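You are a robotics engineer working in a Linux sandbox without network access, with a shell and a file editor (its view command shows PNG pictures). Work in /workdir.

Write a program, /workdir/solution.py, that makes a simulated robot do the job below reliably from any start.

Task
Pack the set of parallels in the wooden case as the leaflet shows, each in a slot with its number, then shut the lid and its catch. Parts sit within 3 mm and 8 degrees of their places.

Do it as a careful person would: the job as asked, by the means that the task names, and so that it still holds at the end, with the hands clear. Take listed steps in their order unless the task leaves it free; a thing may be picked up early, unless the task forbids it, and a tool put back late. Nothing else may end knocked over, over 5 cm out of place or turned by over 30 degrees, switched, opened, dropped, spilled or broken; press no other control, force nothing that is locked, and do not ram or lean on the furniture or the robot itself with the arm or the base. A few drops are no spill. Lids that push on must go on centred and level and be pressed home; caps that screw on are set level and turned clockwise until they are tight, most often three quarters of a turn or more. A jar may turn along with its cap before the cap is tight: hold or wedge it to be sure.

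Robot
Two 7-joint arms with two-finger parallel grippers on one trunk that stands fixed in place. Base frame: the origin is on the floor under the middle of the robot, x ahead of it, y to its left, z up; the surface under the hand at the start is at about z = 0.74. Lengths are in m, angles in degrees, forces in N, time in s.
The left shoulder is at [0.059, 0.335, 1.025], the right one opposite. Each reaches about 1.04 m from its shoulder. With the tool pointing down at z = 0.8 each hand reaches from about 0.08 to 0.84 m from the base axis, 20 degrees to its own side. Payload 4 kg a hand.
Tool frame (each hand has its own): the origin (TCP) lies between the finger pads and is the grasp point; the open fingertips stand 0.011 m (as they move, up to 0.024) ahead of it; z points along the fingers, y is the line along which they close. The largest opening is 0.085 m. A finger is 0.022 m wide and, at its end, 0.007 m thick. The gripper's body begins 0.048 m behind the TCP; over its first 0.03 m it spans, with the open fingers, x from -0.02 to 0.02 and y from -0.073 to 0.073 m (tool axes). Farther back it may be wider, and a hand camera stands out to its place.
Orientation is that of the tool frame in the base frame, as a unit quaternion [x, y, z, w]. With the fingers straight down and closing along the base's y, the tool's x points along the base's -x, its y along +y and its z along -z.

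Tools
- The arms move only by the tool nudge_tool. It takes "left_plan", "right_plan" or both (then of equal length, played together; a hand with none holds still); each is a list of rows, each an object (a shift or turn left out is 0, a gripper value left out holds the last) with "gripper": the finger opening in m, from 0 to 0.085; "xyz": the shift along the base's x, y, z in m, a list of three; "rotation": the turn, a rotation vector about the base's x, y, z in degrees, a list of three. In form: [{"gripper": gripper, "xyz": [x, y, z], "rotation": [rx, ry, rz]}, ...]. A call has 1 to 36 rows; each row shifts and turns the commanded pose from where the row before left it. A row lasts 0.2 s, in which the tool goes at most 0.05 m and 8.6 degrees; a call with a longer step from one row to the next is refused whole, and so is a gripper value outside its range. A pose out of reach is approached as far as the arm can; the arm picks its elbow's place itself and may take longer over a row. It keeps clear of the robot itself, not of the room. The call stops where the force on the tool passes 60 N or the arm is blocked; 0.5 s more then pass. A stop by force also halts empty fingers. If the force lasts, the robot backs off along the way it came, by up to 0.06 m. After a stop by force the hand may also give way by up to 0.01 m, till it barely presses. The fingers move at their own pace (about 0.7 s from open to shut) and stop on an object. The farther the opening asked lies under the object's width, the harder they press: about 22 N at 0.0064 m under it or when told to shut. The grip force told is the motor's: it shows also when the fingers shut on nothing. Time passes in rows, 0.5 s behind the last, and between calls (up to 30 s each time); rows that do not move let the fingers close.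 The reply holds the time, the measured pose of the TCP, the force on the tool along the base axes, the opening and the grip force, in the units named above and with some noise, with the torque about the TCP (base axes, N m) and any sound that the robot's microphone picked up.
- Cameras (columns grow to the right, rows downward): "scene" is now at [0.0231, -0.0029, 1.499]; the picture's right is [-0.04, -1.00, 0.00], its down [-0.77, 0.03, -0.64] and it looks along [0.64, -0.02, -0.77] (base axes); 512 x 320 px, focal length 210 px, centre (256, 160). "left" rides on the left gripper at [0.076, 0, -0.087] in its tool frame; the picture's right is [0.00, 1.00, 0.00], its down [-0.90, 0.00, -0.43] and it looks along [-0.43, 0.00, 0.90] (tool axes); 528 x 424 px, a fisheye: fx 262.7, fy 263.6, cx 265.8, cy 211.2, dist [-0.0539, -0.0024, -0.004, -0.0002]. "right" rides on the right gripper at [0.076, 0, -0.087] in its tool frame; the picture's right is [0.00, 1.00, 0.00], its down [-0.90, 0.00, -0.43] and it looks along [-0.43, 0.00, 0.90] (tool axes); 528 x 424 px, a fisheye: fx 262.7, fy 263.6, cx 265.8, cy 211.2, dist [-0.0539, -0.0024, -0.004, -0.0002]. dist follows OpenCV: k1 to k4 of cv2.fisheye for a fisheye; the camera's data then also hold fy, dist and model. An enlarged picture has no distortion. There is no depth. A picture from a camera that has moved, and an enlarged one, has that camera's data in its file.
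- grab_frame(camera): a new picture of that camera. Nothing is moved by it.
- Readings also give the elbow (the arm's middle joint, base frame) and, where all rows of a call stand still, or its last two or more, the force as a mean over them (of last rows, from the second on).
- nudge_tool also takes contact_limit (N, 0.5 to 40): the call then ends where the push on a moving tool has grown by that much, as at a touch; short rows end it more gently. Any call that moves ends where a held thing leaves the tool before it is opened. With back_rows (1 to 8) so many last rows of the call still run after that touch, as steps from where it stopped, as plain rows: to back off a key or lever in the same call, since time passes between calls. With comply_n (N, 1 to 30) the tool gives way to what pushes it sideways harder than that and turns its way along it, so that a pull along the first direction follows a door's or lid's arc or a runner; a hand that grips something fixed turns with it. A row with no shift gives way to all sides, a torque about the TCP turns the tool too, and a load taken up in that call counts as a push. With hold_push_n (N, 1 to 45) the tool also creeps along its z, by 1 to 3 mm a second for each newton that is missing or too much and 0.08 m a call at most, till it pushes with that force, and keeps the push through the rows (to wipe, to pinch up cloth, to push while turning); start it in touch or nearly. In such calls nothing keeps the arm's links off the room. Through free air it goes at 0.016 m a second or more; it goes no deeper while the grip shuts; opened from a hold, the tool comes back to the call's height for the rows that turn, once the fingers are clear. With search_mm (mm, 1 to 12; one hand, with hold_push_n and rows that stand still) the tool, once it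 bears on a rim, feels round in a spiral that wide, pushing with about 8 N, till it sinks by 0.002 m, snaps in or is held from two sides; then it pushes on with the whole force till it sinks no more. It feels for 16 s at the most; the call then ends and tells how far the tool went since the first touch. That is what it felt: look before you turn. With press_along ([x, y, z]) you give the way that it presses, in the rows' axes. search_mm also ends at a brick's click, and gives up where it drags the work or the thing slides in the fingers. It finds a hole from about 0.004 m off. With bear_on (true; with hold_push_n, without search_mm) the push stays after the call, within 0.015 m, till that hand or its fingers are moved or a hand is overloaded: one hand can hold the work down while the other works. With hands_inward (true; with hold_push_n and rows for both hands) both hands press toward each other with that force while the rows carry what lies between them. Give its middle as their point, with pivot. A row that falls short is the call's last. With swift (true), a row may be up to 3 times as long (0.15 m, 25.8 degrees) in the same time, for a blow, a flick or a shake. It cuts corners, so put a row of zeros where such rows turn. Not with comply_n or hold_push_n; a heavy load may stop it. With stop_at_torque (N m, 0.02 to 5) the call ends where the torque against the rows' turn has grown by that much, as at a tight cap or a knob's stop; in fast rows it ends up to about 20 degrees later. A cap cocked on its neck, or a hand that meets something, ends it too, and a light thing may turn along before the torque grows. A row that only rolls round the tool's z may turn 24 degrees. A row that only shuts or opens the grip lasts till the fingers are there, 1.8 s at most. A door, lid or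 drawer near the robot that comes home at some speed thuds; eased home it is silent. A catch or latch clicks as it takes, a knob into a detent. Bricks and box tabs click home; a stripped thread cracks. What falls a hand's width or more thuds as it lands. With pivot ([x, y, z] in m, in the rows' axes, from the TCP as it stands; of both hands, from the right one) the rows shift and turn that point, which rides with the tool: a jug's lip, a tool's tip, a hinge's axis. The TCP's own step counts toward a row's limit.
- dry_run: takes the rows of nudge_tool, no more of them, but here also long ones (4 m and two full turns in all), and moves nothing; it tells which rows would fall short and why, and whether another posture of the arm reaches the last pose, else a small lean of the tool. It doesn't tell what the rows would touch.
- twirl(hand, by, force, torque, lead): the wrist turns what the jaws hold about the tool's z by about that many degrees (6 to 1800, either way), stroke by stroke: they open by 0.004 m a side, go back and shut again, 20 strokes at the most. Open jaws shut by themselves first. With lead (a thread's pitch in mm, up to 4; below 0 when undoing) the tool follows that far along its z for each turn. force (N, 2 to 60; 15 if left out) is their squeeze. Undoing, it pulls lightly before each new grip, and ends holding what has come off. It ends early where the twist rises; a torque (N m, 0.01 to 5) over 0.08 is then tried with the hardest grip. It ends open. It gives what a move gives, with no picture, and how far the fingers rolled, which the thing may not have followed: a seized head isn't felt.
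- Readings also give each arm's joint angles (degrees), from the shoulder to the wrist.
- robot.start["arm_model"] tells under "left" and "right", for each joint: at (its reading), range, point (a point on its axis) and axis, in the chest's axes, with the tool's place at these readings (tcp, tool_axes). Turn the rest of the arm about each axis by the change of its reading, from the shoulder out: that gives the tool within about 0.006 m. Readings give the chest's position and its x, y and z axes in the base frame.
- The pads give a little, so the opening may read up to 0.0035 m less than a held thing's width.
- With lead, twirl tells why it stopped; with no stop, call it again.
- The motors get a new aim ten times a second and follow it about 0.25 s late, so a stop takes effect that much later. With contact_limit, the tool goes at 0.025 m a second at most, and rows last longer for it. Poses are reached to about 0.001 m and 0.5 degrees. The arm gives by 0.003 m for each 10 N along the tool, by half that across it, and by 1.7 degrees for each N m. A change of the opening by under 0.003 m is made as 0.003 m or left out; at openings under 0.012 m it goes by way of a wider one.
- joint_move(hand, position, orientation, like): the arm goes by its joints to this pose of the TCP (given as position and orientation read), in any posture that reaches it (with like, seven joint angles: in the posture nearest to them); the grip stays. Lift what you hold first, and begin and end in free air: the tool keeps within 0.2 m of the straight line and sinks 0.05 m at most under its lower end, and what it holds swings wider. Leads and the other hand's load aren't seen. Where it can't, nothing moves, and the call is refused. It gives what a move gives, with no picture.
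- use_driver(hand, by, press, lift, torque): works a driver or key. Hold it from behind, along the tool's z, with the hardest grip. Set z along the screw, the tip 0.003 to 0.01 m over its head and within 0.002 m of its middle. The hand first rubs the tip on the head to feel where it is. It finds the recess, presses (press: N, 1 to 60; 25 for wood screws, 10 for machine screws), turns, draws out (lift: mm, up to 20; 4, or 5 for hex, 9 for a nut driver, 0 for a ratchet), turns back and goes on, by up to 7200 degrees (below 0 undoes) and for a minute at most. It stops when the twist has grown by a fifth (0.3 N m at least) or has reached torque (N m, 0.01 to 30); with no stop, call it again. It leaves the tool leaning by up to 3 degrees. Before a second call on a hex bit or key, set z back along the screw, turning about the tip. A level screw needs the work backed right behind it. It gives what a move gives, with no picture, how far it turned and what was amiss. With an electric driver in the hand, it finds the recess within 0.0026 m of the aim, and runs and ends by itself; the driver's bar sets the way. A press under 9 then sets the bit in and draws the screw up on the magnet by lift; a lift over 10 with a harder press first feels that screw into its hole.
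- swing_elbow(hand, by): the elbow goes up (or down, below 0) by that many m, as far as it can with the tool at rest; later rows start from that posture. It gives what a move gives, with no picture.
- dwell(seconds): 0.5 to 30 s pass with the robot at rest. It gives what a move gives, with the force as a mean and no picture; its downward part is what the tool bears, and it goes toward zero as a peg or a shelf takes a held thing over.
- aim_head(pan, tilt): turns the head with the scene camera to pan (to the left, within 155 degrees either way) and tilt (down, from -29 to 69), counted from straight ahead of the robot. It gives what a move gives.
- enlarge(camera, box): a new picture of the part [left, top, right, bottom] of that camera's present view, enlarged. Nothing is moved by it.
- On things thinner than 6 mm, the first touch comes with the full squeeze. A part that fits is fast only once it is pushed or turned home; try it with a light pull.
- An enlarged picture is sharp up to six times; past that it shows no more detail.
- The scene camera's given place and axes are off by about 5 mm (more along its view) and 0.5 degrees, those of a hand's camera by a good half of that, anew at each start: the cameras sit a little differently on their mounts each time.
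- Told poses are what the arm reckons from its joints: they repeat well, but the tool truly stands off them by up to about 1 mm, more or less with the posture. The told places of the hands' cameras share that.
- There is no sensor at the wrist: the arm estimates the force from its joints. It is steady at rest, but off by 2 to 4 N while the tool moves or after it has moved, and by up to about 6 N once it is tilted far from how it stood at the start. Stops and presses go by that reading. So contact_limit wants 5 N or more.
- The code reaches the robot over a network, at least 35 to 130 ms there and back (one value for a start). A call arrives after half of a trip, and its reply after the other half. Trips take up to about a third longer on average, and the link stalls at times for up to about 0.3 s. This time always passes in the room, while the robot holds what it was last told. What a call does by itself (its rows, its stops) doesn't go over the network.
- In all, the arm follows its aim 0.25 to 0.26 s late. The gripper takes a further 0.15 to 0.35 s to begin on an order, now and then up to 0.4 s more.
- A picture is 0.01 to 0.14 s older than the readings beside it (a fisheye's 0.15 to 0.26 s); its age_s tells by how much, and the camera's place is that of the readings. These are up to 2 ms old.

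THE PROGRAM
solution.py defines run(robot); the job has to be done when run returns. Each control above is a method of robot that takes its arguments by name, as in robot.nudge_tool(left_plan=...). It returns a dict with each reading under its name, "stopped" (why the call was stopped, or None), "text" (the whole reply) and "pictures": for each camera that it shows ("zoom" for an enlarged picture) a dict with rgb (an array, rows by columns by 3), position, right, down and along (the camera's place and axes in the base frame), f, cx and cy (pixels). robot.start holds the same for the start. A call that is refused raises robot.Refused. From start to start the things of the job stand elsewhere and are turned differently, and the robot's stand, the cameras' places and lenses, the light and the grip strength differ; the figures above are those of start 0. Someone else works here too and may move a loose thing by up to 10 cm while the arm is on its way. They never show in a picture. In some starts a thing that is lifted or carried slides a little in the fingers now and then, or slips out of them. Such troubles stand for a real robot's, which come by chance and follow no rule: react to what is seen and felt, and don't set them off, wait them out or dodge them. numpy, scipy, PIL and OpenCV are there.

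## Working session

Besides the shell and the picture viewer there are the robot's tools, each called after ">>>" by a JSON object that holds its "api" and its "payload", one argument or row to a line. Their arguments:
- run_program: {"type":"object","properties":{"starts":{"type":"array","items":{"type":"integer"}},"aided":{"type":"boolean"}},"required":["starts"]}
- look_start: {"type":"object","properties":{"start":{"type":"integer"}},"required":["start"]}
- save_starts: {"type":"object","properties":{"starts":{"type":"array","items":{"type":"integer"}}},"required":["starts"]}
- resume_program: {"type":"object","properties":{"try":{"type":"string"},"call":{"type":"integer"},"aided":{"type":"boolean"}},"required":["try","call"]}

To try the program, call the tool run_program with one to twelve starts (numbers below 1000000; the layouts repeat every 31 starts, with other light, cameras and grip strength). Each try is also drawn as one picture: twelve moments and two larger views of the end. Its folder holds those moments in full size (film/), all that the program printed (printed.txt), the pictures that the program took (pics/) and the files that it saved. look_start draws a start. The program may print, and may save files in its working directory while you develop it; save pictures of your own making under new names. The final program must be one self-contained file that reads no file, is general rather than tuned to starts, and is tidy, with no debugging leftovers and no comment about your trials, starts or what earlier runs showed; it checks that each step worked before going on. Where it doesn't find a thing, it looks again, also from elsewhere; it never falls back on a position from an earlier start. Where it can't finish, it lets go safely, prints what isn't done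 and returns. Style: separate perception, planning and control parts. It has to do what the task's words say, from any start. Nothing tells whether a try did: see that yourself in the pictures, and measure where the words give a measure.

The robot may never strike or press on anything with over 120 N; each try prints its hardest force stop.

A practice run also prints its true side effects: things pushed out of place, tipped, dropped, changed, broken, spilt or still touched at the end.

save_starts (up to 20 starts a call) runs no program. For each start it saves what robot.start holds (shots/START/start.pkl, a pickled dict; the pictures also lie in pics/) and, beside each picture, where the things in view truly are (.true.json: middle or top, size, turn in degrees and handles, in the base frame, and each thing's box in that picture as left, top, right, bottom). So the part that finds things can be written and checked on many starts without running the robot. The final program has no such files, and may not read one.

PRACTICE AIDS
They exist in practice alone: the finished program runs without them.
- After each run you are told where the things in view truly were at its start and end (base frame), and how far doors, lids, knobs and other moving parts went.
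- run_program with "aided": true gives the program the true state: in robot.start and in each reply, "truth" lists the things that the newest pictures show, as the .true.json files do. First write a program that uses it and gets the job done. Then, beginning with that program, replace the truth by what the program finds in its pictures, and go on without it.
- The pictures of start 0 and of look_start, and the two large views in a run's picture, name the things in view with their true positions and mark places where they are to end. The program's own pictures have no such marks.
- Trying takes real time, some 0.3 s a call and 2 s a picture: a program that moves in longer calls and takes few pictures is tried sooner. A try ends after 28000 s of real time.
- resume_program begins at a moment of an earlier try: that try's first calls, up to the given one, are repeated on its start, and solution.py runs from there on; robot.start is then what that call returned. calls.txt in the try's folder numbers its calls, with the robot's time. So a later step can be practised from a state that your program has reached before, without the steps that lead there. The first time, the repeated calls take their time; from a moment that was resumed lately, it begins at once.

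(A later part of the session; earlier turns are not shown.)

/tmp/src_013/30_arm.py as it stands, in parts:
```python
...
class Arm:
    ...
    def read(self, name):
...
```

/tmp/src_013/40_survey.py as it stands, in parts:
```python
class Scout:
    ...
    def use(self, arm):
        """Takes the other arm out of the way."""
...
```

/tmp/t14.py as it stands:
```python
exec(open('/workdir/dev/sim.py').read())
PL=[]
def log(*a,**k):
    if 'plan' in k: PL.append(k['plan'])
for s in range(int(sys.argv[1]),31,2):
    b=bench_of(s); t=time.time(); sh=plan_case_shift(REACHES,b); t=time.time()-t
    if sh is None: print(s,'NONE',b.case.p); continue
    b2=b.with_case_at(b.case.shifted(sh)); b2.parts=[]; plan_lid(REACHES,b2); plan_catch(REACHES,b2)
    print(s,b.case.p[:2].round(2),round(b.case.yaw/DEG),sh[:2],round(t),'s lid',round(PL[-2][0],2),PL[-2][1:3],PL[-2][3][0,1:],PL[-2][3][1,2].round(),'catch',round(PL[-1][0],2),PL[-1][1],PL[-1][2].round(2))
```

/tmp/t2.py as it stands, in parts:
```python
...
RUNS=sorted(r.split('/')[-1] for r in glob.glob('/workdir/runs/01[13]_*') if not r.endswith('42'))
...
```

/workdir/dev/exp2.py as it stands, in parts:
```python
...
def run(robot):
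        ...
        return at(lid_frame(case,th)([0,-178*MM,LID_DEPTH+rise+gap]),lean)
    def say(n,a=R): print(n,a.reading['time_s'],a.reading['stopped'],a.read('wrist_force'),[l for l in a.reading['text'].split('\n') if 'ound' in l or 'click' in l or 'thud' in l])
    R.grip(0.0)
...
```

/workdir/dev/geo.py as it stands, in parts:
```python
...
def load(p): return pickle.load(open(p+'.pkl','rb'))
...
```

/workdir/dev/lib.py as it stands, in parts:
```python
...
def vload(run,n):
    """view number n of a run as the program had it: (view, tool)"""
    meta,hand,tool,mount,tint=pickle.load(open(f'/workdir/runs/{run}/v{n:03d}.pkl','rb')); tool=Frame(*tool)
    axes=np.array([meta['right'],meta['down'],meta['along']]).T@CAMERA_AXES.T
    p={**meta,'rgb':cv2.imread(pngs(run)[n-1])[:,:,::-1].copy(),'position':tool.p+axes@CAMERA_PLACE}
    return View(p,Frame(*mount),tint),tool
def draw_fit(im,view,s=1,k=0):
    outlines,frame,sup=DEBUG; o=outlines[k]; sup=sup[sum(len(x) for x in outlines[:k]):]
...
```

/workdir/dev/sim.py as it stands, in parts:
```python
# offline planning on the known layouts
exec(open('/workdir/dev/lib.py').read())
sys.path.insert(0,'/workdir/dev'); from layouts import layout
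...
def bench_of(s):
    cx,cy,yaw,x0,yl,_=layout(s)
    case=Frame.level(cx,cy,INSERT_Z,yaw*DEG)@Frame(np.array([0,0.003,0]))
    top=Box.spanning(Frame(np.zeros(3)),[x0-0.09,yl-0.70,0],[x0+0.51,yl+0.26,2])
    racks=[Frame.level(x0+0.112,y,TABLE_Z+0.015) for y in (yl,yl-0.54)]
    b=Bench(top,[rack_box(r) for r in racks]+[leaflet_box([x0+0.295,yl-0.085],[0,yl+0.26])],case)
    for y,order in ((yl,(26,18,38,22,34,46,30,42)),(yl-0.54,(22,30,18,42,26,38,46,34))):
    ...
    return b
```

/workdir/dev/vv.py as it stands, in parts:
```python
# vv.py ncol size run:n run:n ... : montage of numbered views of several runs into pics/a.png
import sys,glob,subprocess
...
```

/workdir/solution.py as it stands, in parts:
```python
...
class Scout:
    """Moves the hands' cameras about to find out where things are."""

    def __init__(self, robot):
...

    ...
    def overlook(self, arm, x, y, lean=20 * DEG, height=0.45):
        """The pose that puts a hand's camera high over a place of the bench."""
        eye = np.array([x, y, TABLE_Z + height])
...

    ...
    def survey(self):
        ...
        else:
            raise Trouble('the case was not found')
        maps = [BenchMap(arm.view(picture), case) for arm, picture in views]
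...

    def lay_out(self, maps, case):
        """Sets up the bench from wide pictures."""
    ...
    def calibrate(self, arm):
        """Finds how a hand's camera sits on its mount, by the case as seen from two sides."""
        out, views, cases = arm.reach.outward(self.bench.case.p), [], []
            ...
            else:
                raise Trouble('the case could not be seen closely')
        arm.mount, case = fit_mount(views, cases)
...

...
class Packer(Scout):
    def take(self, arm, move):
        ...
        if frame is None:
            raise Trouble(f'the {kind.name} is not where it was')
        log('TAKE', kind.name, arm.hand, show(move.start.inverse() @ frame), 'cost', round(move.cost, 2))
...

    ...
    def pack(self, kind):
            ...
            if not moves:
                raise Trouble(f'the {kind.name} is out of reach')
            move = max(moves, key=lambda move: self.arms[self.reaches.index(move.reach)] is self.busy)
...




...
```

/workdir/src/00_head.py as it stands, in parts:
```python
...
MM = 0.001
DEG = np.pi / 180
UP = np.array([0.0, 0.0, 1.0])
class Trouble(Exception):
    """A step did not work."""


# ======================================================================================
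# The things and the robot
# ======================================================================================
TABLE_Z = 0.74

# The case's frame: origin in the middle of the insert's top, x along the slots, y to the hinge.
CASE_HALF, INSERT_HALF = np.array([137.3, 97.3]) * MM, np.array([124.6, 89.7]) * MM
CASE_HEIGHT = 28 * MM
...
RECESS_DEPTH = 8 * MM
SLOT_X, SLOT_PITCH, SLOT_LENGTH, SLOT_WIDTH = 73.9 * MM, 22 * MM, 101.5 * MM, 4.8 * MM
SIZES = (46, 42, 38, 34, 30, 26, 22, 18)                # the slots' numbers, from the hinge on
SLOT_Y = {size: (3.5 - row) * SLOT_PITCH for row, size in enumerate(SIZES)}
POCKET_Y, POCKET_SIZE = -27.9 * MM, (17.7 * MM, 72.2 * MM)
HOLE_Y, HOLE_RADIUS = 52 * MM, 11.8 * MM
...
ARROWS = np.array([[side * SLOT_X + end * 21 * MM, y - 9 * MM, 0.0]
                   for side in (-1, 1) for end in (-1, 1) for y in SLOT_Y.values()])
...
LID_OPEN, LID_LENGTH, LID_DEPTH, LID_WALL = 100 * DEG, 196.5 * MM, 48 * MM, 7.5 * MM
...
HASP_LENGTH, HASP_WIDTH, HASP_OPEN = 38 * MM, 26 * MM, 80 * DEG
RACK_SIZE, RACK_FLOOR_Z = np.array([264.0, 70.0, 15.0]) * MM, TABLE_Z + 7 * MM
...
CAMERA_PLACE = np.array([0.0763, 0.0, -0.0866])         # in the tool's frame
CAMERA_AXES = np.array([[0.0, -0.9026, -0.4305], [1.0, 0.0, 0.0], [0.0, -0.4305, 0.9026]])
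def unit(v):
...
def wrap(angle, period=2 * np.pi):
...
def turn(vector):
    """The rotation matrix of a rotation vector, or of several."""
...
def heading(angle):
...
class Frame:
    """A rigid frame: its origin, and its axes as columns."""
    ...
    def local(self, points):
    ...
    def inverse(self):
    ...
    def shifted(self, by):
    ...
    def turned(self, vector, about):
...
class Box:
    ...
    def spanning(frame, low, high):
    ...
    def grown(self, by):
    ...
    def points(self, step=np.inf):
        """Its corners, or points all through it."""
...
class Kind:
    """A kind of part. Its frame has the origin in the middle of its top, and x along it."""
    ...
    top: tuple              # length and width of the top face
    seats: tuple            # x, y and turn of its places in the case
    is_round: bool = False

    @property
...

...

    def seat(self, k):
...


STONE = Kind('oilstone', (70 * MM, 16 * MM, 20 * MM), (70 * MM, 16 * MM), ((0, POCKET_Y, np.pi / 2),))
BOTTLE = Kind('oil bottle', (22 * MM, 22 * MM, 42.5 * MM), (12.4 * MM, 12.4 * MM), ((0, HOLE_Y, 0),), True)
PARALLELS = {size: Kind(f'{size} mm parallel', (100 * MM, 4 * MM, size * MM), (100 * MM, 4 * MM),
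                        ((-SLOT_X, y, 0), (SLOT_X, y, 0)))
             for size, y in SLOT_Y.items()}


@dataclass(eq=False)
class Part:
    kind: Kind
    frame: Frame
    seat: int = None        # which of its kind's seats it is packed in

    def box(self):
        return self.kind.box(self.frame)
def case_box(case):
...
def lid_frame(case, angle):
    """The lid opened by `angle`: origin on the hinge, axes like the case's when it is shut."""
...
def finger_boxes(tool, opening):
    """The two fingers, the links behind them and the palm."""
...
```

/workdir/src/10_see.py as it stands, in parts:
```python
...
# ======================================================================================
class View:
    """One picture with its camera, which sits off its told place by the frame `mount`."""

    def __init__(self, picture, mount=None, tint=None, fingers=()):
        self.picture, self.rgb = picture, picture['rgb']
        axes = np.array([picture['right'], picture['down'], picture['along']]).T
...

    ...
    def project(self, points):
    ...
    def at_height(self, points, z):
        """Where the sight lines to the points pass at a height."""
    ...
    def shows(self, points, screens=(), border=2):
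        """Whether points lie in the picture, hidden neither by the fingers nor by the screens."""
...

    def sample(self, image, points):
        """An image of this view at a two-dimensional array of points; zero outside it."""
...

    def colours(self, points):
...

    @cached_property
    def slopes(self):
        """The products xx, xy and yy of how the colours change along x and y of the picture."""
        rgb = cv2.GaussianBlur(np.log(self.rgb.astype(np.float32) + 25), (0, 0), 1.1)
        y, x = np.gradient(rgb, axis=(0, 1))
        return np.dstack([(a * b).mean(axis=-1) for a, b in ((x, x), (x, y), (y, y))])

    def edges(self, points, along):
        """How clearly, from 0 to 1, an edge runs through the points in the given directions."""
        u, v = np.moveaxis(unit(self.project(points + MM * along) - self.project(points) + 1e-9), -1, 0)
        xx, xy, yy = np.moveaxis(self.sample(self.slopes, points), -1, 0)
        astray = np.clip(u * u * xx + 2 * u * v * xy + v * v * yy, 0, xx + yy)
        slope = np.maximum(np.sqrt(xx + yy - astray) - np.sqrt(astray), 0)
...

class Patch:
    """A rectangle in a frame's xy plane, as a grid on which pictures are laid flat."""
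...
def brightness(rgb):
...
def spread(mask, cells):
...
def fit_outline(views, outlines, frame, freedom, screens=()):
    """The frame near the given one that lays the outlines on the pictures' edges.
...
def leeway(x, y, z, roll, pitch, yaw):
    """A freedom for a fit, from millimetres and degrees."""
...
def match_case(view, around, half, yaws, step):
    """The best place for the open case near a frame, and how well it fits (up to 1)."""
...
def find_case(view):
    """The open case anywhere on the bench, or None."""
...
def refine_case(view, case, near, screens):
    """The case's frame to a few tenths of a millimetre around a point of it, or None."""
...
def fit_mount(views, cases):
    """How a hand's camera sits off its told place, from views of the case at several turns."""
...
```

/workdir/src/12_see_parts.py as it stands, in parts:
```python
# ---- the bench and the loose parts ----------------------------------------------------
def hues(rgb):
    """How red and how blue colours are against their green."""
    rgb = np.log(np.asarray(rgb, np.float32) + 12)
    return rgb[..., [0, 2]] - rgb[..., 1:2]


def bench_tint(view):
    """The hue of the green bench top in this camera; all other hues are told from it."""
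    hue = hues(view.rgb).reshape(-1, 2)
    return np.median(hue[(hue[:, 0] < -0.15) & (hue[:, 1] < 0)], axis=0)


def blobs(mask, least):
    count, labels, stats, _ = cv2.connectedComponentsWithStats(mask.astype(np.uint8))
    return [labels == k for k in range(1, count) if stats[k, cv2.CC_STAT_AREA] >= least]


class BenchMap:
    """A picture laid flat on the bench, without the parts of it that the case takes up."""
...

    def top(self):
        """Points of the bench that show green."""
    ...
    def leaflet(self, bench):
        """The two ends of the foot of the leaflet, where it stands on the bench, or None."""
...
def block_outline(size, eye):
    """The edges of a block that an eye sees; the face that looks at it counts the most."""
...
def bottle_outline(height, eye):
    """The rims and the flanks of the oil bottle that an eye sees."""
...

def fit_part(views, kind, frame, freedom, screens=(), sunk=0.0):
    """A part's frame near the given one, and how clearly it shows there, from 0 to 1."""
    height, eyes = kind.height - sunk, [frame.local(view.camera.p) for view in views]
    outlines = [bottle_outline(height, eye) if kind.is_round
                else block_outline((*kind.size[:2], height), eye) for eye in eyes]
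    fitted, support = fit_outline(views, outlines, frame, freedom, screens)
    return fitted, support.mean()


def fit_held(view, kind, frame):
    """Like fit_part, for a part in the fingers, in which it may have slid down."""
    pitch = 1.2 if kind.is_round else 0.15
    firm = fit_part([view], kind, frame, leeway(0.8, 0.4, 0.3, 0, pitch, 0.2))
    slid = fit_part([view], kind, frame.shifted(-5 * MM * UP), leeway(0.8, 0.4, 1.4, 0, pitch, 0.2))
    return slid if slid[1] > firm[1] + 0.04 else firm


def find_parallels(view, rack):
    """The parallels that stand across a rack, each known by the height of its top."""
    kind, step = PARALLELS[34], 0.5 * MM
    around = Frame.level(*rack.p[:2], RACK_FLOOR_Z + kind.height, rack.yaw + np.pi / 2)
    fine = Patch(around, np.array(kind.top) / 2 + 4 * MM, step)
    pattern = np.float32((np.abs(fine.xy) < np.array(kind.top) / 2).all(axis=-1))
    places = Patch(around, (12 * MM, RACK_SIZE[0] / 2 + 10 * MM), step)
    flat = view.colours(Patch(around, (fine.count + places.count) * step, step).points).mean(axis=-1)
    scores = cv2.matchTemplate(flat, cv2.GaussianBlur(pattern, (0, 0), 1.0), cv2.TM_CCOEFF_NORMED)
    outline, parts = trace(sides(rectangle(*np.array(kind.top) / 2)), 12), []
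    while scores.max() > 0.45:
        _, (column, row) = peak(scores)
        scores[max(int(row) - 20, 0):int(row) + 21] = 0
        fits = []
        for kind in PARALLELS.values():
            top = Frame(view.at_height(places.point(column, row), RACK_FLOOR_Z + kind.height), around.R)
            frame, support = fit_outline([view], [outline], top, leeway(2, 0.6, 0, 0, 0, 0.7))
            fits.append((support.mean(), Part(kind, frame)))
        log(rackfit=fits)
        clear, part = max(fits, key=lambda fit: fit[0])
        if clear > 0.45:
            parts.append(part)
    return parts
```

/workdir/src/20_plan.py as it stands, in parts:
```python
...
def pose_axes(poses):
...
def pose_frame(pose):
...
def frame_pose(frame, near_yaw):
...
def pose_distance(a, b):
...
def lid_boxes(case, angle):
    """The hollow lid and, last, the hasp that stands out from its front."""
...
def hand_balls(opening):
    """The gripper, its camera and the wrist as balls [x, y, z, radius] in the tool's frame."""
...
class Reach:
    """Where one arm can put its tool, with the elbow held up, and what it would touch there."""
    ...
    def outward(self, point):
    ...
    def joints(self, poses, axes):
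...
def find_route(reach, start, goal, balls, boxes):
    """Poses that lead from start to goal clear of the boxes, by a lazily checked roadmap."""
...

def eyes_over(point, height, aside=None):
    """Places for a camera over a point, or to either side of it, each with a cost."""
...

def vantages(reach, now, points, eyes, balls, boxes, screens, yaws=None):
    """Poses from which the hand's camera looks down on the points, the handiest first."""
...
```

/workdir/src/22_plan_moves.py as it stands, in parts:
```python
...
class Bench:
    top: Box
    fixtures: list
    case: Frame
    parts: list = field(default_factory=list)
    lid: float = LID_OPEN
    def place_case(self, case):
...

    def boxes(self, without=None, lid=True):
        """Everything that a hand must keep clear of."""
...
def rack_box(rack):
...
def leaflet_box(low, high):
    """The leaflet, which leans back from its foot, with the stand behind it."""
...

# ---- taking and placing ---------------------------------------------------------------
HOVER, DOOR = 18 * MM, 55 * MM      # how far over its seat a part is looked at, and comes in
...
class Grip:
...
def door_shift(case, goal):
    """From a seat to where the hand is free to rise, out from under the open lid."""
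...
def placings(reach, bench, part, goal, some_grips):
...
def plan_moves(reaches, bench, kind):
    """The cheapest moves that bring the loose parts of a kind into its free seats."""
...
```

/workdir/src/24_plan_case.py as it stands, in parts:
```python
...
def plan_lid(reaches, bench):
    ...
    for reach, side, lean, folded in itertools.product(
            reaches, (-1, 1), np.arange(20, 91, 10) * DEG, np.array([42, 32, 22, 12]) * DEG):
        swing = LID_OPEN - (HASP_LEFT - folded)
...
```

```bash
cd /workdir; sed -i 's/np.arange(20, 91, 10) \* DEG, np.array/np.arange(-40, 91, 10) * DEG, np.array/' src/24_plan_case.py
export OMP_NUM_THREADS=1; (python3 /tmp/t14.py 0 >/tmp/o0 2>&1 & python3 /tmp/t14.py 1 >/tmp/o1 2>&1; wait); cat /tmp/o0 /tmp/o1 | sed 's/np.float64//g;s/  */ /g' | sort -n
cat > /tmp/t15.py <<'E'
exec(open('/workdir/dev/sim.py').read())
import matplotlib; matplotlib.use('Agg'); import matplotlib.pyplot as plt
fig,ax=plt.subplots(2,4,figsize=(14,7))
for a,s in zip(ax.ravel(),(25,24,19,8,5,4,17,3)):
    b=bench_of(s)
    for box in b.fixtures+[case_box(b.case),lid_boxes(b.case,LID_OPEN)[2],b.top]+[p.box() for p in b.parts]:
        h=cv2.convexHull(box.points()[:,:2].astype(np.float32))[:,0]; h=np.vstack([h,h[:1]]); a.plot(-h[:,1],h[:,0],lw=0.8)
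    a.set_aspect(1); a.set_title(s); a.set_ylim(0.3,1.05)
plt.tight_layout(); plt.savefig('pics/a.png',dpi=80)
E
python3 /tmp/t15.py
```

```text
0 [0.64 0.02] -177 [-0. 0.] 2 s lid 0.88 ((0.335), 1) [ 12. -30.] -70.0 catch 0.52 0.335 [-0. 0.14 -0.99]
1 [ 0.68 -0.02] 82 [-0.075 0. ] 11 s lid 0.85 ((-0.335), -1) [22. 60.] 10.0 catch 1.17 -0.335 [ 0.5 0.12 -0.86]
2 [0.67 0.03] 79 [-0.05 0.025] 8 s lid 1.48 ((0.335), -1) [12. 50.] 10.0 catch 1.78 -0.335 [ 0.64 0.11 -0.76]
3 [0.68 0.02] 36 [-0.075 0. ] 3 s lid 1.0 ((0.335), -1) [22. 60.] 10.0 catch 0.58 -0.335 [-0. 0.14 -0.99]
4 [ 0.73 -0.04] 87 [-0.125 -0.05 ] 14 s lid 0.98 ((-0.335), -1) [32. 60.] -0.0 catch 1.46 -0.335 [ 0.5 0.12 -0.86]
5 [0.69 0.08] 178 [-0. -0.025] 1 s lid 1.03 ((0.335), 1) [ 12. -40.] -80.0 catch 0.53 0.335 [-0. 0.14 -0.99]
6 [ 0.67 -0.05] -2 [-0.025 0. ] 2 s lid 0.81 ((-0.335), 1) [ 12. -30.] -70.0 catch 0.52 -0.335 [ 0. 0.14 -0.99]
7 [0.62 0.01] -12 [-0. 0.] 1 s lid 0.48 ((0.335), -1) [42. 70.] 0.0 catch 0.52 -0.335 [-0. 0.14 -0.99]
8 [ 0.72 -0.12] 150 [-0.075 0.05 ] 7 s lid 0.83 ((-0.335), 1) [42. 80.] 10.0 catch 0.6 0.335 [-0.17 0.14 -0.98]
9 [0.62 0.03] -172 [-0. 0.] 1 s lid 0.83 ((-0.335), -1) [42. 80.] 10.0 catch 0.52 0.335 [ 0. 0.14 -0.99]
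10 [ 0.68 -0.01] 165 [-0.05 0.05] 5 s lid 0.83 ((0.335), 1) [ 12. -20.] -60.0 catch 0.52 0.335 [-0. 0.14 -0.99]
11 [0.62 0.03] 170 [-0. 0.] 1 s lid 0.59 ((0.335), 1) [ 32. -20.] -80.0 catch 0.52 0.335 [-0. 0.14 -0.99]
12 [ 0.6 -0.01] -7 [-0. 0.] 2 s lid 0.57 ((0.335), -1) [42. 70.] 0.0 catch 0.52 -0.335 [ 0. 0.14 -0.99]
13 [0.66 0.03] 176 [-0. -0.025] 1 s lid 0.95 ((0.335), 1) [ 12. -40.] -80.0 catch 0.52 0.335 [ 0. 0.14 -0.99]
14 [ 0.63 -0.01] 103 [-0.025 0. ] 4 s lid 0.77 ((0.335), -1) [32. 70.] 10.0 catch 1.09 0.335 [-0.5 0.12 -0.86]
15 [0.61 0.13] 93 [-0. -0.025] 1 s lid 0.82 ((0.335), -1) [32. 60.] -0.0 catch 1.45 0.335 [-0.5 0.12 -0.86]
16 [ 0.63 -0.02] -25 [-0.05 0. ] 4 s lid 0.64 ((0.335), -1) [42. 50.] -20.0 catch 0.53 -0.335 [ 0. 0.14 -0.99]
17 [0.7 0.07] 28 [-0.075 0. ] 6 s lid 0.72 ((0.335), 1) [32. 70.] 10.0 catch 0.59 -0.335 [ 0.17 0.14 -0.98]
18 [ 0.64 -0.02] 179 [-0. 0.] 1 s lid 0.74 ((-0.335), 1) [32. 70.] 10.0 catch 0.52 0.335 [ 0. 0.14 -0.99]
19 [ 0.77 -0.02] 102 [-0.15 -0.025] 7 s lid 1.52 ((-0.335), -1) [12. 50.] 10.0 catch 1.7 0.335 [-0.64 0.11 -0.76]
20 [0.68 0.02] 178 [-0.05 0. ] 4 s lid 0.79 ((0.335), 1) [ 12. -30.] -70.0 catch 0.52 0.335 [-0. 0.14 -0.99]
21 [0.58 0.05] 175 [-0. 0.] 2 s lid 0.62 ((0.335), 1) [ 22. -10.] -60.0 catch 0.52 0.335 [-0. 0.14 -0.99]
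22 [ 0.69 -0. ] 87 [-0.1 0. ] 13 s lid 1.17 ((0.335), -1) [22. 60.] 10.0 catch 1.45 -0.335 [ 0.5 0.12 -0.86]
23 [ 0.6 -0. ] 27 [-0. 0.] 1 s lid 0.88 ((0.335), 1) [32. 70.] 10.0 catch 0.53 -0.335 [ 0. 0.14 -0.99]
24 [ 0.69 -0.03] -22 [-0.025 -0.05 ] 4 s lid inf ((0.335), -1) [ 42. -40.] -110.0 catch 0.52 -0.335 [-0. 0.14 -0.99]
25 NONE [ 0.7756 -0.0038 0.768 ]
26 [ 0.49 -0.04] 89 [-0. 0.] 1 s lid 1.24 ((-0.335), -1) [12. 30.] -10.0 catch 0.57 -0.335 [ 0. 0.14 -0.99]
27 [0.65 0.09] 160 [-0.025 0. ] 2 s lid 0.72 ((0.335), 1) [22. 0.] -50.0 catch 0.52 0.335 [ 0. 0.14 -0.99]
28 [ 0.58 -0.04] -8 [-0. 0.] 1 s lid 0.61 ((0.335), -1) [32. 70.] 10.0 catch 0.53 -0.335 [ 0. 0.14 -0.99]
29 [ 0.66 -0.01] 126 [-0.025 0.05 ] 5 s lid 0.63 ((0.335), -1) [32. 70.] 10.0 catch 0.75 0.335 [-0.34 0.13 -0.93]
30 [ 0.66 -0.05] 81 [-0.05 0. ] 6 s lid 0.83 ((-0.335), -1) [22. 60.] 10.0 catch 1.18 -0.335 [ 0.5 0.12 -0.86]Traceback (most recent call last):
  File "/tmp/t15.py", line 2, in <module>
    import matplotlib; matplotlib.use('Agg'); import matplotlib.pyplot as plt
    ^^^^^^^^^^^^^^^^^
ModuleNotFoundError: No module named 'matplotlib'
```

View /workdir/pics/a.png

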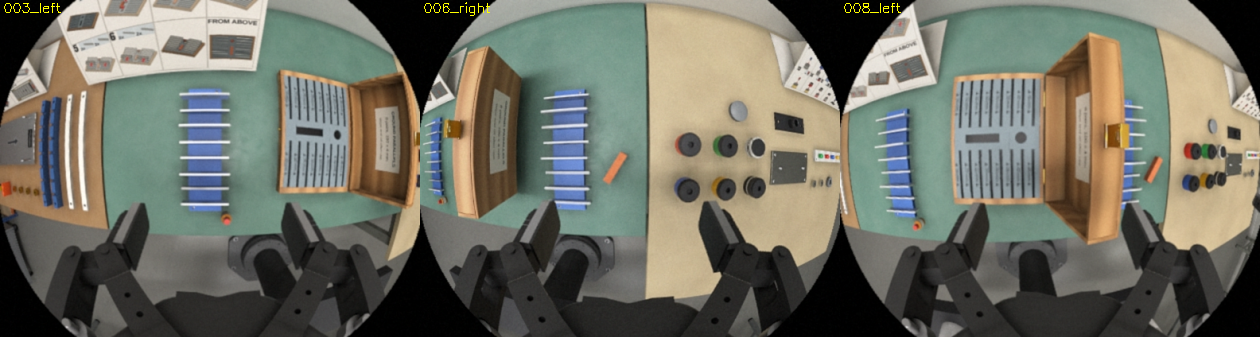

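```bash
cd /workdir; grep -h " grip " runs/013_start3*/log.txt | awk '{print $4}' | sort | uniq -c | sort -k2 -n | head -20; head -c 1500 runs/013_start42/log.txt | cut -c1-330; python3 - <<'E'
import pickle,numpy as np
for s in range(31):
    d=pickle.load(open(f'/workdir/shots/{s}/start.pkl','rb'))
    a,b=d['left_joint angles'],d['right_joint angles']
    if a[1]<5 or b[1]<5 or abs(a[0])>60 or abs(b[0])>60 or abs(a[4])>60 or abs(b[4])>60: print(s,a,b,d['left_position'],d['right_position'])
print(d['arm_model']['left']['range'])
E
```

```text
     16 0.0039
     29 0.004
      1 0.0127
      1 0.0128
      1 0.0129
      1 0.07
  16.7 v002 !! left None [] OUT OF REACH [175.5 -51.5  94.7  60.8  65.2  87.9 -58.3]
  16.7 v003 LAY [ 0.406  -0.3555] [0.9895 0.579 ] [array([ 0.6005, -0.194 ,  0.755 ]), array([0.5976, 0.3438, 0.755 ])] [(array([0.7465, 0.1965, 0.74  ]), array([0.775 , 0.5775, 0.74  ])), (array([0.7465, 0.2265, 0.74  ]), array([0.775 , 0.5535, 0.74  ])), (array([0.7465, 0.21  , 0.74  ]), array([0.775 , 0.5775, 0.74  ]))] [('oi
  22.2 v003 !! left None [] OUT OF REACH [175.2 -51.7  95.   61.1  64.7  87.4 -60.6]
  22.2 v003 TROUBLE the left arm was stopped on its way: None
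27 [132.9, -43.6, 76.9, 86.1, 43.3, 101.9, 130.4] [-0.7, 30.7, -37.2, 73.9, 18.2, 81.2, 144.6] [0.4557, 0.2949, 1.0933] [0.5213, -0.1534, 1.0331]
[[-175.0, 175.0], [-126.0, 126.0], [-175.0, 175.0], [2.0, 145.0], [-175.0, 175.0], [-117.0, 117.0], [-175.0, 175.0]]
```

```bash
cd /workdir; python3 - <<'E'
p='/workdir/src/00_head.py'; s=open(p).read()
s=s.replace('''    seats: tuple            # x, y and turn of its places in the case
''','''    seats: tuple            # x, y and turn of its places in the case
    colours: tuple
''')
i=s.index("STONE = Kind("); j=s.index("@dataclass(eq=False)")
s=s[:i]+'''STONE = Kind('oilstone', (70 * MM, 16 * MM, 20 * MM), (70 * MM, 16 * MM),
             ((0, POCKET_Y, np.pi / 2),), ('stone',))
BOTTLE = Kind('oil bottle', (22 * MM, 22 * MM, 42.5 * MM), (12.4 * MM, 12.4 * MM),
              ((0, HOLE_Y, 0),), ('cap', 'oil'), is_round=True)
PARALLELS = {size: Kind(f'{size} mm parallel', (100 * MM, 4 * MM, size * MM), (100 * MM, 4 * MM),
                        ((-SLOT_X, y, 0), (SLOT_X, y, 0)), ('steel',))
             for size, y in SLOT_Y.items()}

# How much redder and bluer than the green bench top things are, as logarithms.
HUES = {'bench': (0.0, 0.0), 'insert': (0.12, 0.13), 'steel': (0.24, 0.08), 'rack': (-0.05, 0.5),
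        'wood': (0.48, -0.25), 'stone': (0.85, -0.28), 'cap': (0.8, 0.03), 'oil': (0.68, -0.58)}


'''+s[j:]
open(p,'w').write(s)

p='/workdir/src/10_see.py'; s=open(p).read()
s=s.replace('''class View:''','''def hues(rgb):
    """How red and how blue colours are against their green."""
    rgb = np.log(np.asarray(rgb, np.float32) + 12)
    return rgb[..., [0, 2]] - rgb[..., 1:2]


def bench_tint(rgb):
    """The hue of the green bench top in a camera; all other hues are told from it."""
    hue = hues(cv2.blur(rgb, (3, 3))).reshape(-1, 2)
    tint = np.median(hue[(hue[:, 0] < -0.15) & (hue[:, 1] < 0)], axis=0)
    for _ in range(3):
        tint = np.median(hue[np.linalg.norm(hue - tint, axis=1) < 0.07], axis=0)
    return tint


class View:''',1)
s=s.replace("self.picture, self.rgb = picture, picture['rgb']","self.rgb = picture['rgb']")
s=s.replace('''    @cached_property
    def slopes(self):''','''    @cached_property
    def nearest_hues(self):
        rgb = cv2.GaussianBlur(self.rgb.astype(np.float32), (0, 0), 1.0)
        misses = np.linalg.norm(hues(rgb)[:, :, None] - self.tint - list(HUES.values()), axis=-1)
        return np.where(rgb.max(axis=-1) > 35, misses.argmin(axis=-1), -1)

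    def mask(self, colours):
        """An image that is 1 where the picture has one of the named colours."""
        return np.float32(np.isin(self.nearest_hues, [list(HUES).index(name) for name in colours]))

    @cached_property
    def slopes(self):''')
open(p,'w').write(s)

p='/workdir/src/12_see_parts.py'; s=open(p).read()
i=s.index('def hues'); j=s.index('def blobs'); s=s[:i]+s[j:]
i=s.index('class BenchMap'); j=s.index('    def top(self)')
s=s[:i]+'''def footprint(points):
    """The least level rectangle around some points: its frame, length and width."""
    middle, spans, angle = cv2.minAreaRect(points[:, :2].astype(np.float32))
    yaw = wrap((angle + (90 if spans[0] < spans[1] else 0)) * DEG, np.pi)
    return Frame.level(*middle, points[0, 2], yaw), max(spans), min(spans)


def blanked(view, image, boxes):
    """A copy of an image of a view, with zeros where the boxes and the fingers show."""
    image = image.copy()
    for box in list(boxes) + view.fingers:
        pixels = np.clip(view.project(box.points(0.03)), -2000, 2000).astype(np.int32)
        cv2.fillConvexPoly(image, cv2.convexHull(pixels), 0)
    return image


class BenchMap:
    """A picture laid flat on the bench, without the parts of it that some boxes take up."""

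    def __init__(self, view, screens):
        self.view = view
        self.patch = Patch(Frame.level(0.67, 0.0, TABLE_Z), (0.42, 0.66), 1.5 * MM)
        rgb = view.colours(self.patch.points)
        clear = blanked(view, np.ones(view.rgb.shape[:2], np.float32), screens)
        self.seen = (view.sample(clear, self.patch.points) > 0.5) & (rgb.max(axis=-1) > 45)
        self.red, self.blue = np.moveaxis(cv2.blur(hues(rgb), (2, 2)) - view.tint, -1, 0)
        self.green = self.seen & (np.hypot(self.red, self.blue) < 0.13)
        self.light = brightness(rgb) - np.median(brightness(rgb)[self.green])

    def racks(self):
        """The blue racks on the green, each with a mark for how well it shows."""
        blue = ~spread(~spread(self.seen & (self.blue > 0.45), 8), 8)
        for blob in blobs(blue, 4000):
            top = self.view.at_height(self.patch.points[blob], TABLE_Z + RACK_SIZE[2])
            frame, length, width = footprint(top)
            miss = abs(length - RACK_SIZE[0]) + abs(width - RACK_SIZE[1])
            around = spread(blob, 10) & ~spread(blob, 4) & self.seen & (self.blue < 0.4)
            if miss < 0.06 and self.green[around].sum() > 0.4 * around.sum():
                sight = frame.p - self.view.camera.p
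                yield 1 - 10 * miss + 0.3 * np.linalg.norm(sight[:2]) / sight[2], frame

'''+s[j:]
i=s.index('def fit_part'); j=s.index('def find_parallels')
s=s[:i]+'''def fit_part(views, kind, frame, freedom, screens=(), sunk=0.0):
    """A part's frame near the given one, and how clearly it shows there, from 0 to 1.

    The freedom counts in level axes, x heading the way of the part's.
    """
    level, height = Frame.level(*frame.p, frame.yaw), kind.height - sunk
    tilt, eyes = level.inverse() @ frame, [frame.local(view.camera.p) for view in views]
    outlines = [bottle_outline(height, eye) if kind.is_round
                else block_outline((*kind.size[:2], height), eye) for eye in eyes]
    fitted, support = fit_outline(views, [o @ tilt.R.T for o in outlines], level, freedom, screens)
    return fitted @ tilt, support.mean()


def fit_held(view, kind, frame):
    """The frame of a part in the fingers: as it was gripped, slid down or, seldom, turned."""
    fits, pitch = [], 1.2 if kind.is_round else 0.15
    for drop, freedom, doubt in ((0, leeway(0.8, 0.4, 0.3, 0, pitch, 0.2), 0.0),
                                 (5, leeway(0.8, 0.4, 1.4, 0, pitch, 0.2), 0.04),
                                 (3, leeway(2.0, 0.4, 2.5, 0, 3.0, 0.2), 0.1)):
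        fitted, clear = fit_part([view], kind, frame.shifted(-drop * MM * UP), freedom)
        fits.append((clear - doubt, fitted))
    log('  held', [(round(c, 2), show(frame.inverse() @ f)) for c, f in fits])
    clear, fitted = max(fits, key=lambda fit: fit[0])
    return fitted if clear > 0.3 else frame


def is_seated(view, kind, seat, screens):
    """Whether a part shows in its seat, rather than with an end, or all of it, on the rim."""
    lying = [seat, seat.shifted(RECESS_DEPTH * UP)]
    for end in () if kind.is_round else (-1, 1):
        foot = seat([end * kind.size[0] / 2, 0.0, -kind.height])
        lying.append(seat.turned(end * RECESS_DEPTH / kind.size[0] * seat.R[:, 1], foot))
    freedoms = [leeway(0.6, 0.5, 0.3, 0, 0.1, 0.3)] + [leeway(1.5, 0.5, 0.3, 0, 0.1, 0.3)] * 3
    clear = [fit_part([view], kind, frame, freedom, screens, RECESS_DEPTH)[1]
             for frame, freedom in zip(lying, freedoms)]
    log('  seated', np.round(clear, 2))
    return clear[0] > max(0.3, *clear[1:])


'''+s[j:]
s=s.replace('''    """The parallels that stand across a rack, each known by the height of its top."""''','''    """For each parallel that stands across a rack, its frame and clearness if of each size."""''')
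s=s.replace("outline, parts = trace","outline, found = trace")
i=s.index("            fits.append((support.mean(), Part(kind, frame)))")
s=s[:i]+'''            fits.append((frame, support.mean()))
        if max(clear for _, clear in fits) > 0.45:
            found.append(fits)
    return found


def name_parallels(found):
    """The parts that best explain such fits, with at most a pair of each size."""
    clear = np.array([[clear for _, clear in fits] for fits in found]).reshape(-1, len(SIZES))
    rows, columns = linear_sum_assignment(np.repeat(clear, 2, axis=1), maximize=True)
    return [Part(PARALLELS[SIZES[k]], found[row][k][0]) for row, k in zip(rows, columns // 2)]


# ---- searching for a part that may lie anyhow -----------------------------------------
def sightings(view, kind, top, screens):
    """Points of the bench where a wide picture has the colour of a kind, with the areas."""
    patch = Patch(Frame(np.r_[top.frame.p[:2], TABLE_Z + 15 * MM]), top.half[:2] + 15 * MM, 1.5 * MM)
    mask = view.sample(blanked(view, view.mask(kind.colours), screens), patch.points) > 0.5
    for blob in blobs(spread(mask, 3), 100):
        solid = blob & ~spread(~mask, 1)
        if solid.sum() > 5:
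            yield patch.points[solid].mean(axis=0), (blob & mask).sum() * patch.step ** 2


def resting_poses(kind, middle):
    """Frames in which a part may lie with its middle and its length as in the given one."""
    if kind.is_round:
        turns = [[0, 0, 0]] + [[0, side * 90, 0] for side in (-1, 1)]
    else:
        turns = [[roll, 0, 0] for roll in range(-60, 91, 30)]
    return [middle @ Frame(np.zeros(3), turn(np.array(by) * DEG)) @ Frame(kind.height / 2 * UP)
            for by in turns]


def find_part(views, kind, near, screens):
    """The frame of a part that two close pictures show near a point, or None."""
    masks, best = [blanked(view, view.mask(kind.colours), screens) for view in views], np.zeros((0, 3))
    for z in TABLE_Z + np.arange(2, 80, 3) * MM:
        patch = Patch(Frame.level(*near[:2], z), (0.09, 0.09), MM)
        both = np.all([view.sample(mask, patch.points) > 0.5 for view, mask in zip(views, masks)], axis=0)
        best = max([best] + [patch.points[blob] for blob in blobs(both, 60)], key=len)
    if len(best) == 0:
        return None
    fits = [fit_part(views, kind, frame, leeway(3, 3, 4, 6, 5, 3), screens)
            for frame in resting_poses(kind, footprint(best)[0])]
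    frame, clear = max(fits, key=lambda fit: fit[1])
    log('  find', footprint(best), [round(c, 2) for _, c in fits], frame.p, frame.R[2])
    return frame if clear > 0.3 else None


'''
open(p,'w').write(s)
E
cat > src/30_arm.py <<'E'
# ======================================================================================
# Control
# ======================================================================================
class Arm:
    """One arm with its gripper and camera."""

    def __init__(self, robot, hand):
        self.robot, self.hand, self.reading = robot, hand, robot.start
        model = robot.start['arm_model'][hand]
        chest = Frame(np.array(robot.start['chest position']), np.array(robot.start['chest axes']).T)
        self.reach = Reach(chest(model['point'][1]))
        self.side = np.sign(self.reach.shoulder[1])
        self.roll_sign = np.sign(np.dot(model['axis'][6], model['tool_axes'][2]))
        self.load = None                # the part in the fingers, in the tool's frame
        self.opening = float(self.read('grip_width'))
        self.aim = self.measured_pose()
        self.mount, self.tint = Frame(np.zeros(3)), bench_tint(robot.start['pictures'][hand]['rgb'])
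        self.first_view = self.view(robot.start['pictures'][hand])

    def read(self, name):
        return np.array(self.reading[f'{self.hand}_{name}'])

    @property
    def tool(self):
        return Frame(self.read('position'), Rotation.from_quat(self.read('orientation')).as_matrix())

    def measured_pose(self):
        roll = self.roll_sign * self.read('joint angles')[6] * DEG
        return frame_pose(self.tool, self.reach.outward(self.tool.p) - roll)

    def balls(self):
        points = np.zeros((0, 3)) if self.load is None else self.load.box().points(15 * MM)
        return np.vstack([hand_balls(self.opening), np.c_[points, np.zeros(len(points))]])

    # ---- moving ----
    def play(self, poses, opening=None, **options):
        """Runs one row for each pose; tells whether it got to the end without a stop."""
        for first in range(0, len(poses), 36):
            part = np.vstack([self.aim, poses[first:first + 36]])
            axes = Rotation.from_matrix(pose_axes(part))
            turns = (axes[1:] * axes[:-1].inv()).as_rotvec(degrees=True)
            rows = [{'xyz': shift.tolist(), 'rotation': spin.tolist()}
                    for shift, spin in zip(np.diff(part[:, :3], axis=0), turns)]
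            if opening is not None and first == 0:
                self.opening = rows[0]['gripper'] = float(opening)
            self.reading = self.robot.nudge_tool(**{f'{self.hand}_plan': rows}, **options)
            log(reply=self.reading, arm=self)
            stopped = self.reading['stopped'] or 'out of reach' in self.reading['text']
            self.aim = frame_pose(self.tool, self.measured_pose()[3]) if stopped else part[-1]
            self.feel_load()
            if stopped:
                return False
        return True

    def feel_load(self):
        if self.load is not None and self.read('grip_width') < self.opening - 2.5 * MM:
            kind, self.load = self.load.kind, None
            raise Lost(kind, self.tool.p, 'slipped out of the fingers')

    def rows_through(self, poses, speed):
        """Row poses along straight lines through the poses, eased at every corner."""
        rows, start = [], self.aim
        for goal in poses:
            d = goal - start
            count = max(np.linalg.norm(d[:3]) / (0.2 * speed),
                        (abs(d[3]) + np.linalg.norm(d[4:])) / (8 * DEG))
            count = int(np.ceil(count)) + 1
            pace = np.minimum(np.minimum(np.arange(count), np.arange(count)[::-1]) + 1, 2.0)
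            rows.extend(start + np.cumsum(pace)[:, None] / pace.sum() * d)
            start = goal
        return rows

    def follow(self, poses, speed=0.2, opening=None, rest=0, **options):
        rows = self.rows_through(poses, speed)
        return self.play(np.array(rows + rows[-1:] * rest), opening, **options)

    def steer(self, frames, speed=0.05, **options):
        """Takes the tool through nearby frames, making up for how far it lags behind its aim."""
        lag = self.aim - frame_pose(self.tool, self.aim[3])
        return self.follow([frame_pose(f, self.aim[3]) + lag for f in frames], speed, **options)

    def shift(self, by, speed=0.08, **options):
        return self.follow([self.aim + np.r_[by, 0, 0, 0]], speed, **options)

    def travel(self, goal, boxes, opening=None, rest=0):
        """Goes to a pose through free air."""
        self.raise_elbow()
        balls = self.balls() if opening is None else np.vstack([self.balls(), hand_balls(opening)])
        route = find_route(self.reach, self.aim, goal, balls, boxes)
        if not self.follow(route, 0.2, opening, rest):
            raise Trouble(f'the {self.hand} arm was stopped on its way')
        self.raise_elbow()

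    def raise_elbow(self):
        poses = self.aim[None]
        sag = self.reach.joints(poses, pose_axes(poses))[0][0, 2] - self.read('elbow')[2]
        if sag > 0.03:
            self.reading = self.robot.swing_elbow(hand=self.hand, by=float(sag))
            log('  elbow', self.hand, sag)
            self.feel_load()

    def untwist(self):
        """Leaves a posture with the shoulder turned back to front, which has little range."""
        if abs(self.read('joint angles')[0]) > 90:
            like = [0, 20, 0, 85, 0, 75, float(self.read('joint angles')[6])]
            self.reading = self.robot.joint_move(hand=self.hand, position=self.tool.p.tolist(),
                                                 orientation=self.read('orientation').tolist(), like=like)
            log('UNTWIST', self.reading['text'])
            self.aim = self.measured_pose()

    # ---- gripping ----
    def pinch(self, width):
        """Shuts the fingers, and tells whether they hold something of that width."""
        self.play(np.array([self.aim] * 2), 0.0)
        self.opening = float(self.read('grip_width'))
        log('  pinch', self.opening, self.read('wrist_force'))
        return abs(self.opening - width) < 2 * MM

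    def release(self, opening):
        self.load = None
        self.play(np.array([self.aim] * 2), opening)

    # ---- looking ----
    def view(self, picture):
        """A view of a picture just taken, its camera's place reckoned from this arm's tool."""
        axes = np.array([picture['right'], picture['down'], picture['along']]).T @ CAMERA_AXES.T
        log(picture=picture, arm=self)
        return View({**picture, 'position': self.tool.p + axes @ CAMERA_PLACE}, self.mount, self.tint,
                    finger_boxes(self.tool, self.opening))

    def look(self):
        return self.view(self.robot.grab_frame(camera=self.hand)['pictures'][self.hand])

    def zoom(self, points):
        """An enlarged picture of the points."""
        camera = self.tool @ Frame(CAMERA_PLACE, CAMERA_AXES) @ self.mount
        pixels = self.first_view.pixels(camera.local(points))
        size = np.array(self.first_view.rgb.shape[1::-1])
        low, high = np.clip(pixels.min(axis=0), 0, size), np.clip(pixels.max(axis=0), 0, size)
        half = np.clip((high - low).max() / 2 + 4, 70, size.min() / 2 - 1)
        middle = np.clip((low + high) / 2, half, size - half)
        box = [int(v) for v in np.r_[middle - half, middle + half]]
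        return self.view(self.robot.enlarge(camera=self.hand, box=box)['pictures']['zoom'])


E
cat > src/40_survey.py <<'E'
class Scout:
    """Moves the hands' cameras about to find out where things are."""

    def __init__(self, robot):
        self.arms = [Arm(robot, 'left'), Arm(robot, 'right')]
        self.reaches = [arm.reach for arm in self.arms]
        self.bench = None

    # ---- sharing the room ----
    def rest(self, arm):
        pose = np.array([0.42, 0.48 * arm.side, TABLE_Z + 0.33, 0.0, 0.0, 0.0])
        if pose_distance(arm.aim, pose) > 0.02:
            arm.travel(pose, self.bench.boxes())

    def use(self, arm):
        """Takes the other arm out of this one's way."""
        self.rest(self.arms[1 - self.arms.index(arm)])
        return arm

    def arm_of(self, reach):
        return self.use(self.arms[self.reaches.index(reach)])

    def nearest_arm(self, point):
        return min(self.arms, key=lambda arm: abs(point[1] - arm.reach.shoulder[1]))

    def overlook(self, arm, x, y):
        """The pose that puts a hand's camera high over a place of the bench."""
        eye = np.array([x, y, TABLE_Z + 0.45])
        pose = np.r_[eye, 0.0, 20 * DEG * heading(arm.reach.outward(eye))[:2]]
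        pose[:3] -= pose_axes(pose)[0] @ CAMERA_PLACE
        return pose

    def close_views(self, arm, points, eyes, yaws=None):
        """Up to three enlarged pictures of the points, each from another place."""
        boxes, tried = self.bench.boxes(), []
        for pose in vantages(arm.reach, arm.aim, points, eyes, arm.balls(), boxes,
                             self.bench.lid_boxes(), yaws):
            eye = pose_frame(pose)(CAMERA_PLACE)
            if all(np.linalg.norm((eye - other)[:2]) > 0.04 for other in tried):
                tried.append(eye)
                self.use(arm).travel(pose, boxes, rest=2)
                yield arm.zoom(points)
            if len(tried) == 3:
                return

    # ---- the first look round ----
    def survey(self):
        views = [arm.first_view for arm in self.arms]
        for arm in self.arms:
            arm.follow([np.r_[arm.aim[:2], TABLE_Z + 0.4, arm.aim[3:]]])
            arm.untwist()
            arm.follow([self.overlook(arm, 0.65, 0.33 * arm.side)], rest=1)
            views.append(arm.look())
        left = self.arms[0]
        for x, y in ((0.68, 0.03), (0.76, 0.1), (0.6, 0.0)):
            left.follow([self.overlook(left, x, y)], rest=1)
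            views.append(left.look())
            case = find_case(views[-1])
            if case is not None:
                break
        else:
            raise Trouble('the case was not found')
        self.bench = lay_out(views, case)
        for arm in self.arms:
            self.calibrate(arm)
        self.read_racks()
        for kind in (STONE, BOTTLE):
            self.search(kind, views=views)

    def calibrate(self, arm):
        """Finds how a hand's camera sits on its mount, by the case as seen from two sides."""
        views, cases = [], []
        for side in (1, -1, 1, -1):
            case = self.bench.case
            points, eyes = case(1.15 * ARROWS[[0, 7, 24, 31]]), eyes_over(case.p, 0.2)
            yaws = arm.reach.outward(case.p) + side * np.arange(70, 111, 20) * DEG
            view = next(self.close_views(arm, points, eyes, yaws), None)
            if view is not None:
                _, rough = match_case(view, case, 0.16, np.arange(-2, 3) * DEG, MM)
                views.append(view)
                cases.append(refine_case(view, rough, rough.p, []))
            if view is None or cases[-1] is None:
                self.find_case_again(arm)
                views, cases = [], []
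            if len(views) == 2:
                arm.mount, case = fit_mount(views, cases)
                log('CAL', arm.hand, arm.mount.p / MM, Rotation.from_matrix(arm.mount.R).as_rotvec(degrees=True), case.p, case.yaw / DEG)
                return self.bench.place_case(case)
        raise Trouble('the case could not be seen closely')

    def read_racks(self):
        """Notes the parallels that stand in the racks."""
        found = []
        for rack in self.bench.racks:
            top, best = rack.shifted(20 * MM * UP), []
            points = Box(top, np.array([0.13, 0.055, 0.0])).points()
            for view in self.close_views(self.nearest_arm(rack.p), points, eyes_over(top.p, 0.24)):
                best = max(best, find_parallels(view, rack), key=len)
                if len(best) == len(SIZES):
                    break
            found += best
        self.bench.parts += name_parallels(found)
        log('RACK', [(p.kind.name[:2], (p.frame.p[:2] / MM).round().tolist()) for p in self.bench.parts])

    # ---- looking again ----
    def find_case_again(self, arm):
        last = self.bench.case.p
        for shift in (0, 0, 0), (0.06, 0.06, 0), (-0.06, -0.06, 0):
            self.use(arm).travel(self.overlook(arm, *(last + shift)[:2]), self.bench.boxes(), rest=2)
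            case = find_case(arm.look())
            log('CASE AGAIN', show(case and self.bench.case.inverse() @ case))
            if case is not None:
                return self.bench.place_case(case)
        raise Trouble('the case was not found again')

    def wide_views(self, near):
        """Pictures from high over the bench, the first of them near a point."""
        places = [np.array([x, y]) for x in (0.55, 0.75) for y in (-0.3, -0.1, 0.1, 0.3)]
        for place in sorted(places, key=lambda place: np.linalg.norm(place - near[:2])):
            arm = self.use(self.nearest_arm(place))
            arm.travel(self.overlook(arm, *place), self.bench.boxes(), rest=2)
            yield arm.look()

    def search(self, kind, near=None, views=()):
        """Finds a part of a kind that is not where it was last seen, and notes it."""
        bench, tried = self.bench, []
        middle = bench.case.p if near is None else near
        for some in itertools.chain([views], ([view] for view in self.wide_views(middle))):
            spots = [spot for view in some for spot in sightings(view, kind, bench.top, bench.screens())]
            log('SPOTS', kind.name, [(p[:2].round(3).tolist(), round(a * 1e6)) for p, a in spots])
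            for point, _ in sorted(spots, key=lambda spot: -spot[1])[:3]:
                if all(np.linalg.norm(point - other) > 0.03 for other in tried):
                    tried.append(point)
                    if self.examine(kind, point):
                        return
        raise Trouble(f'the {kind.name} was not found')

    def examine(self, kind, point):
        """Looks for a part near a point in two close pictures, and notes it if it is there."""
        points = Box(Frame(point), np.array([0.07, 0.07, 0.0])).points()
        views = list(itertools.islice(self.close_views(self.nearest_arm(point), points, eyes_around(point, 0.19)), 2))
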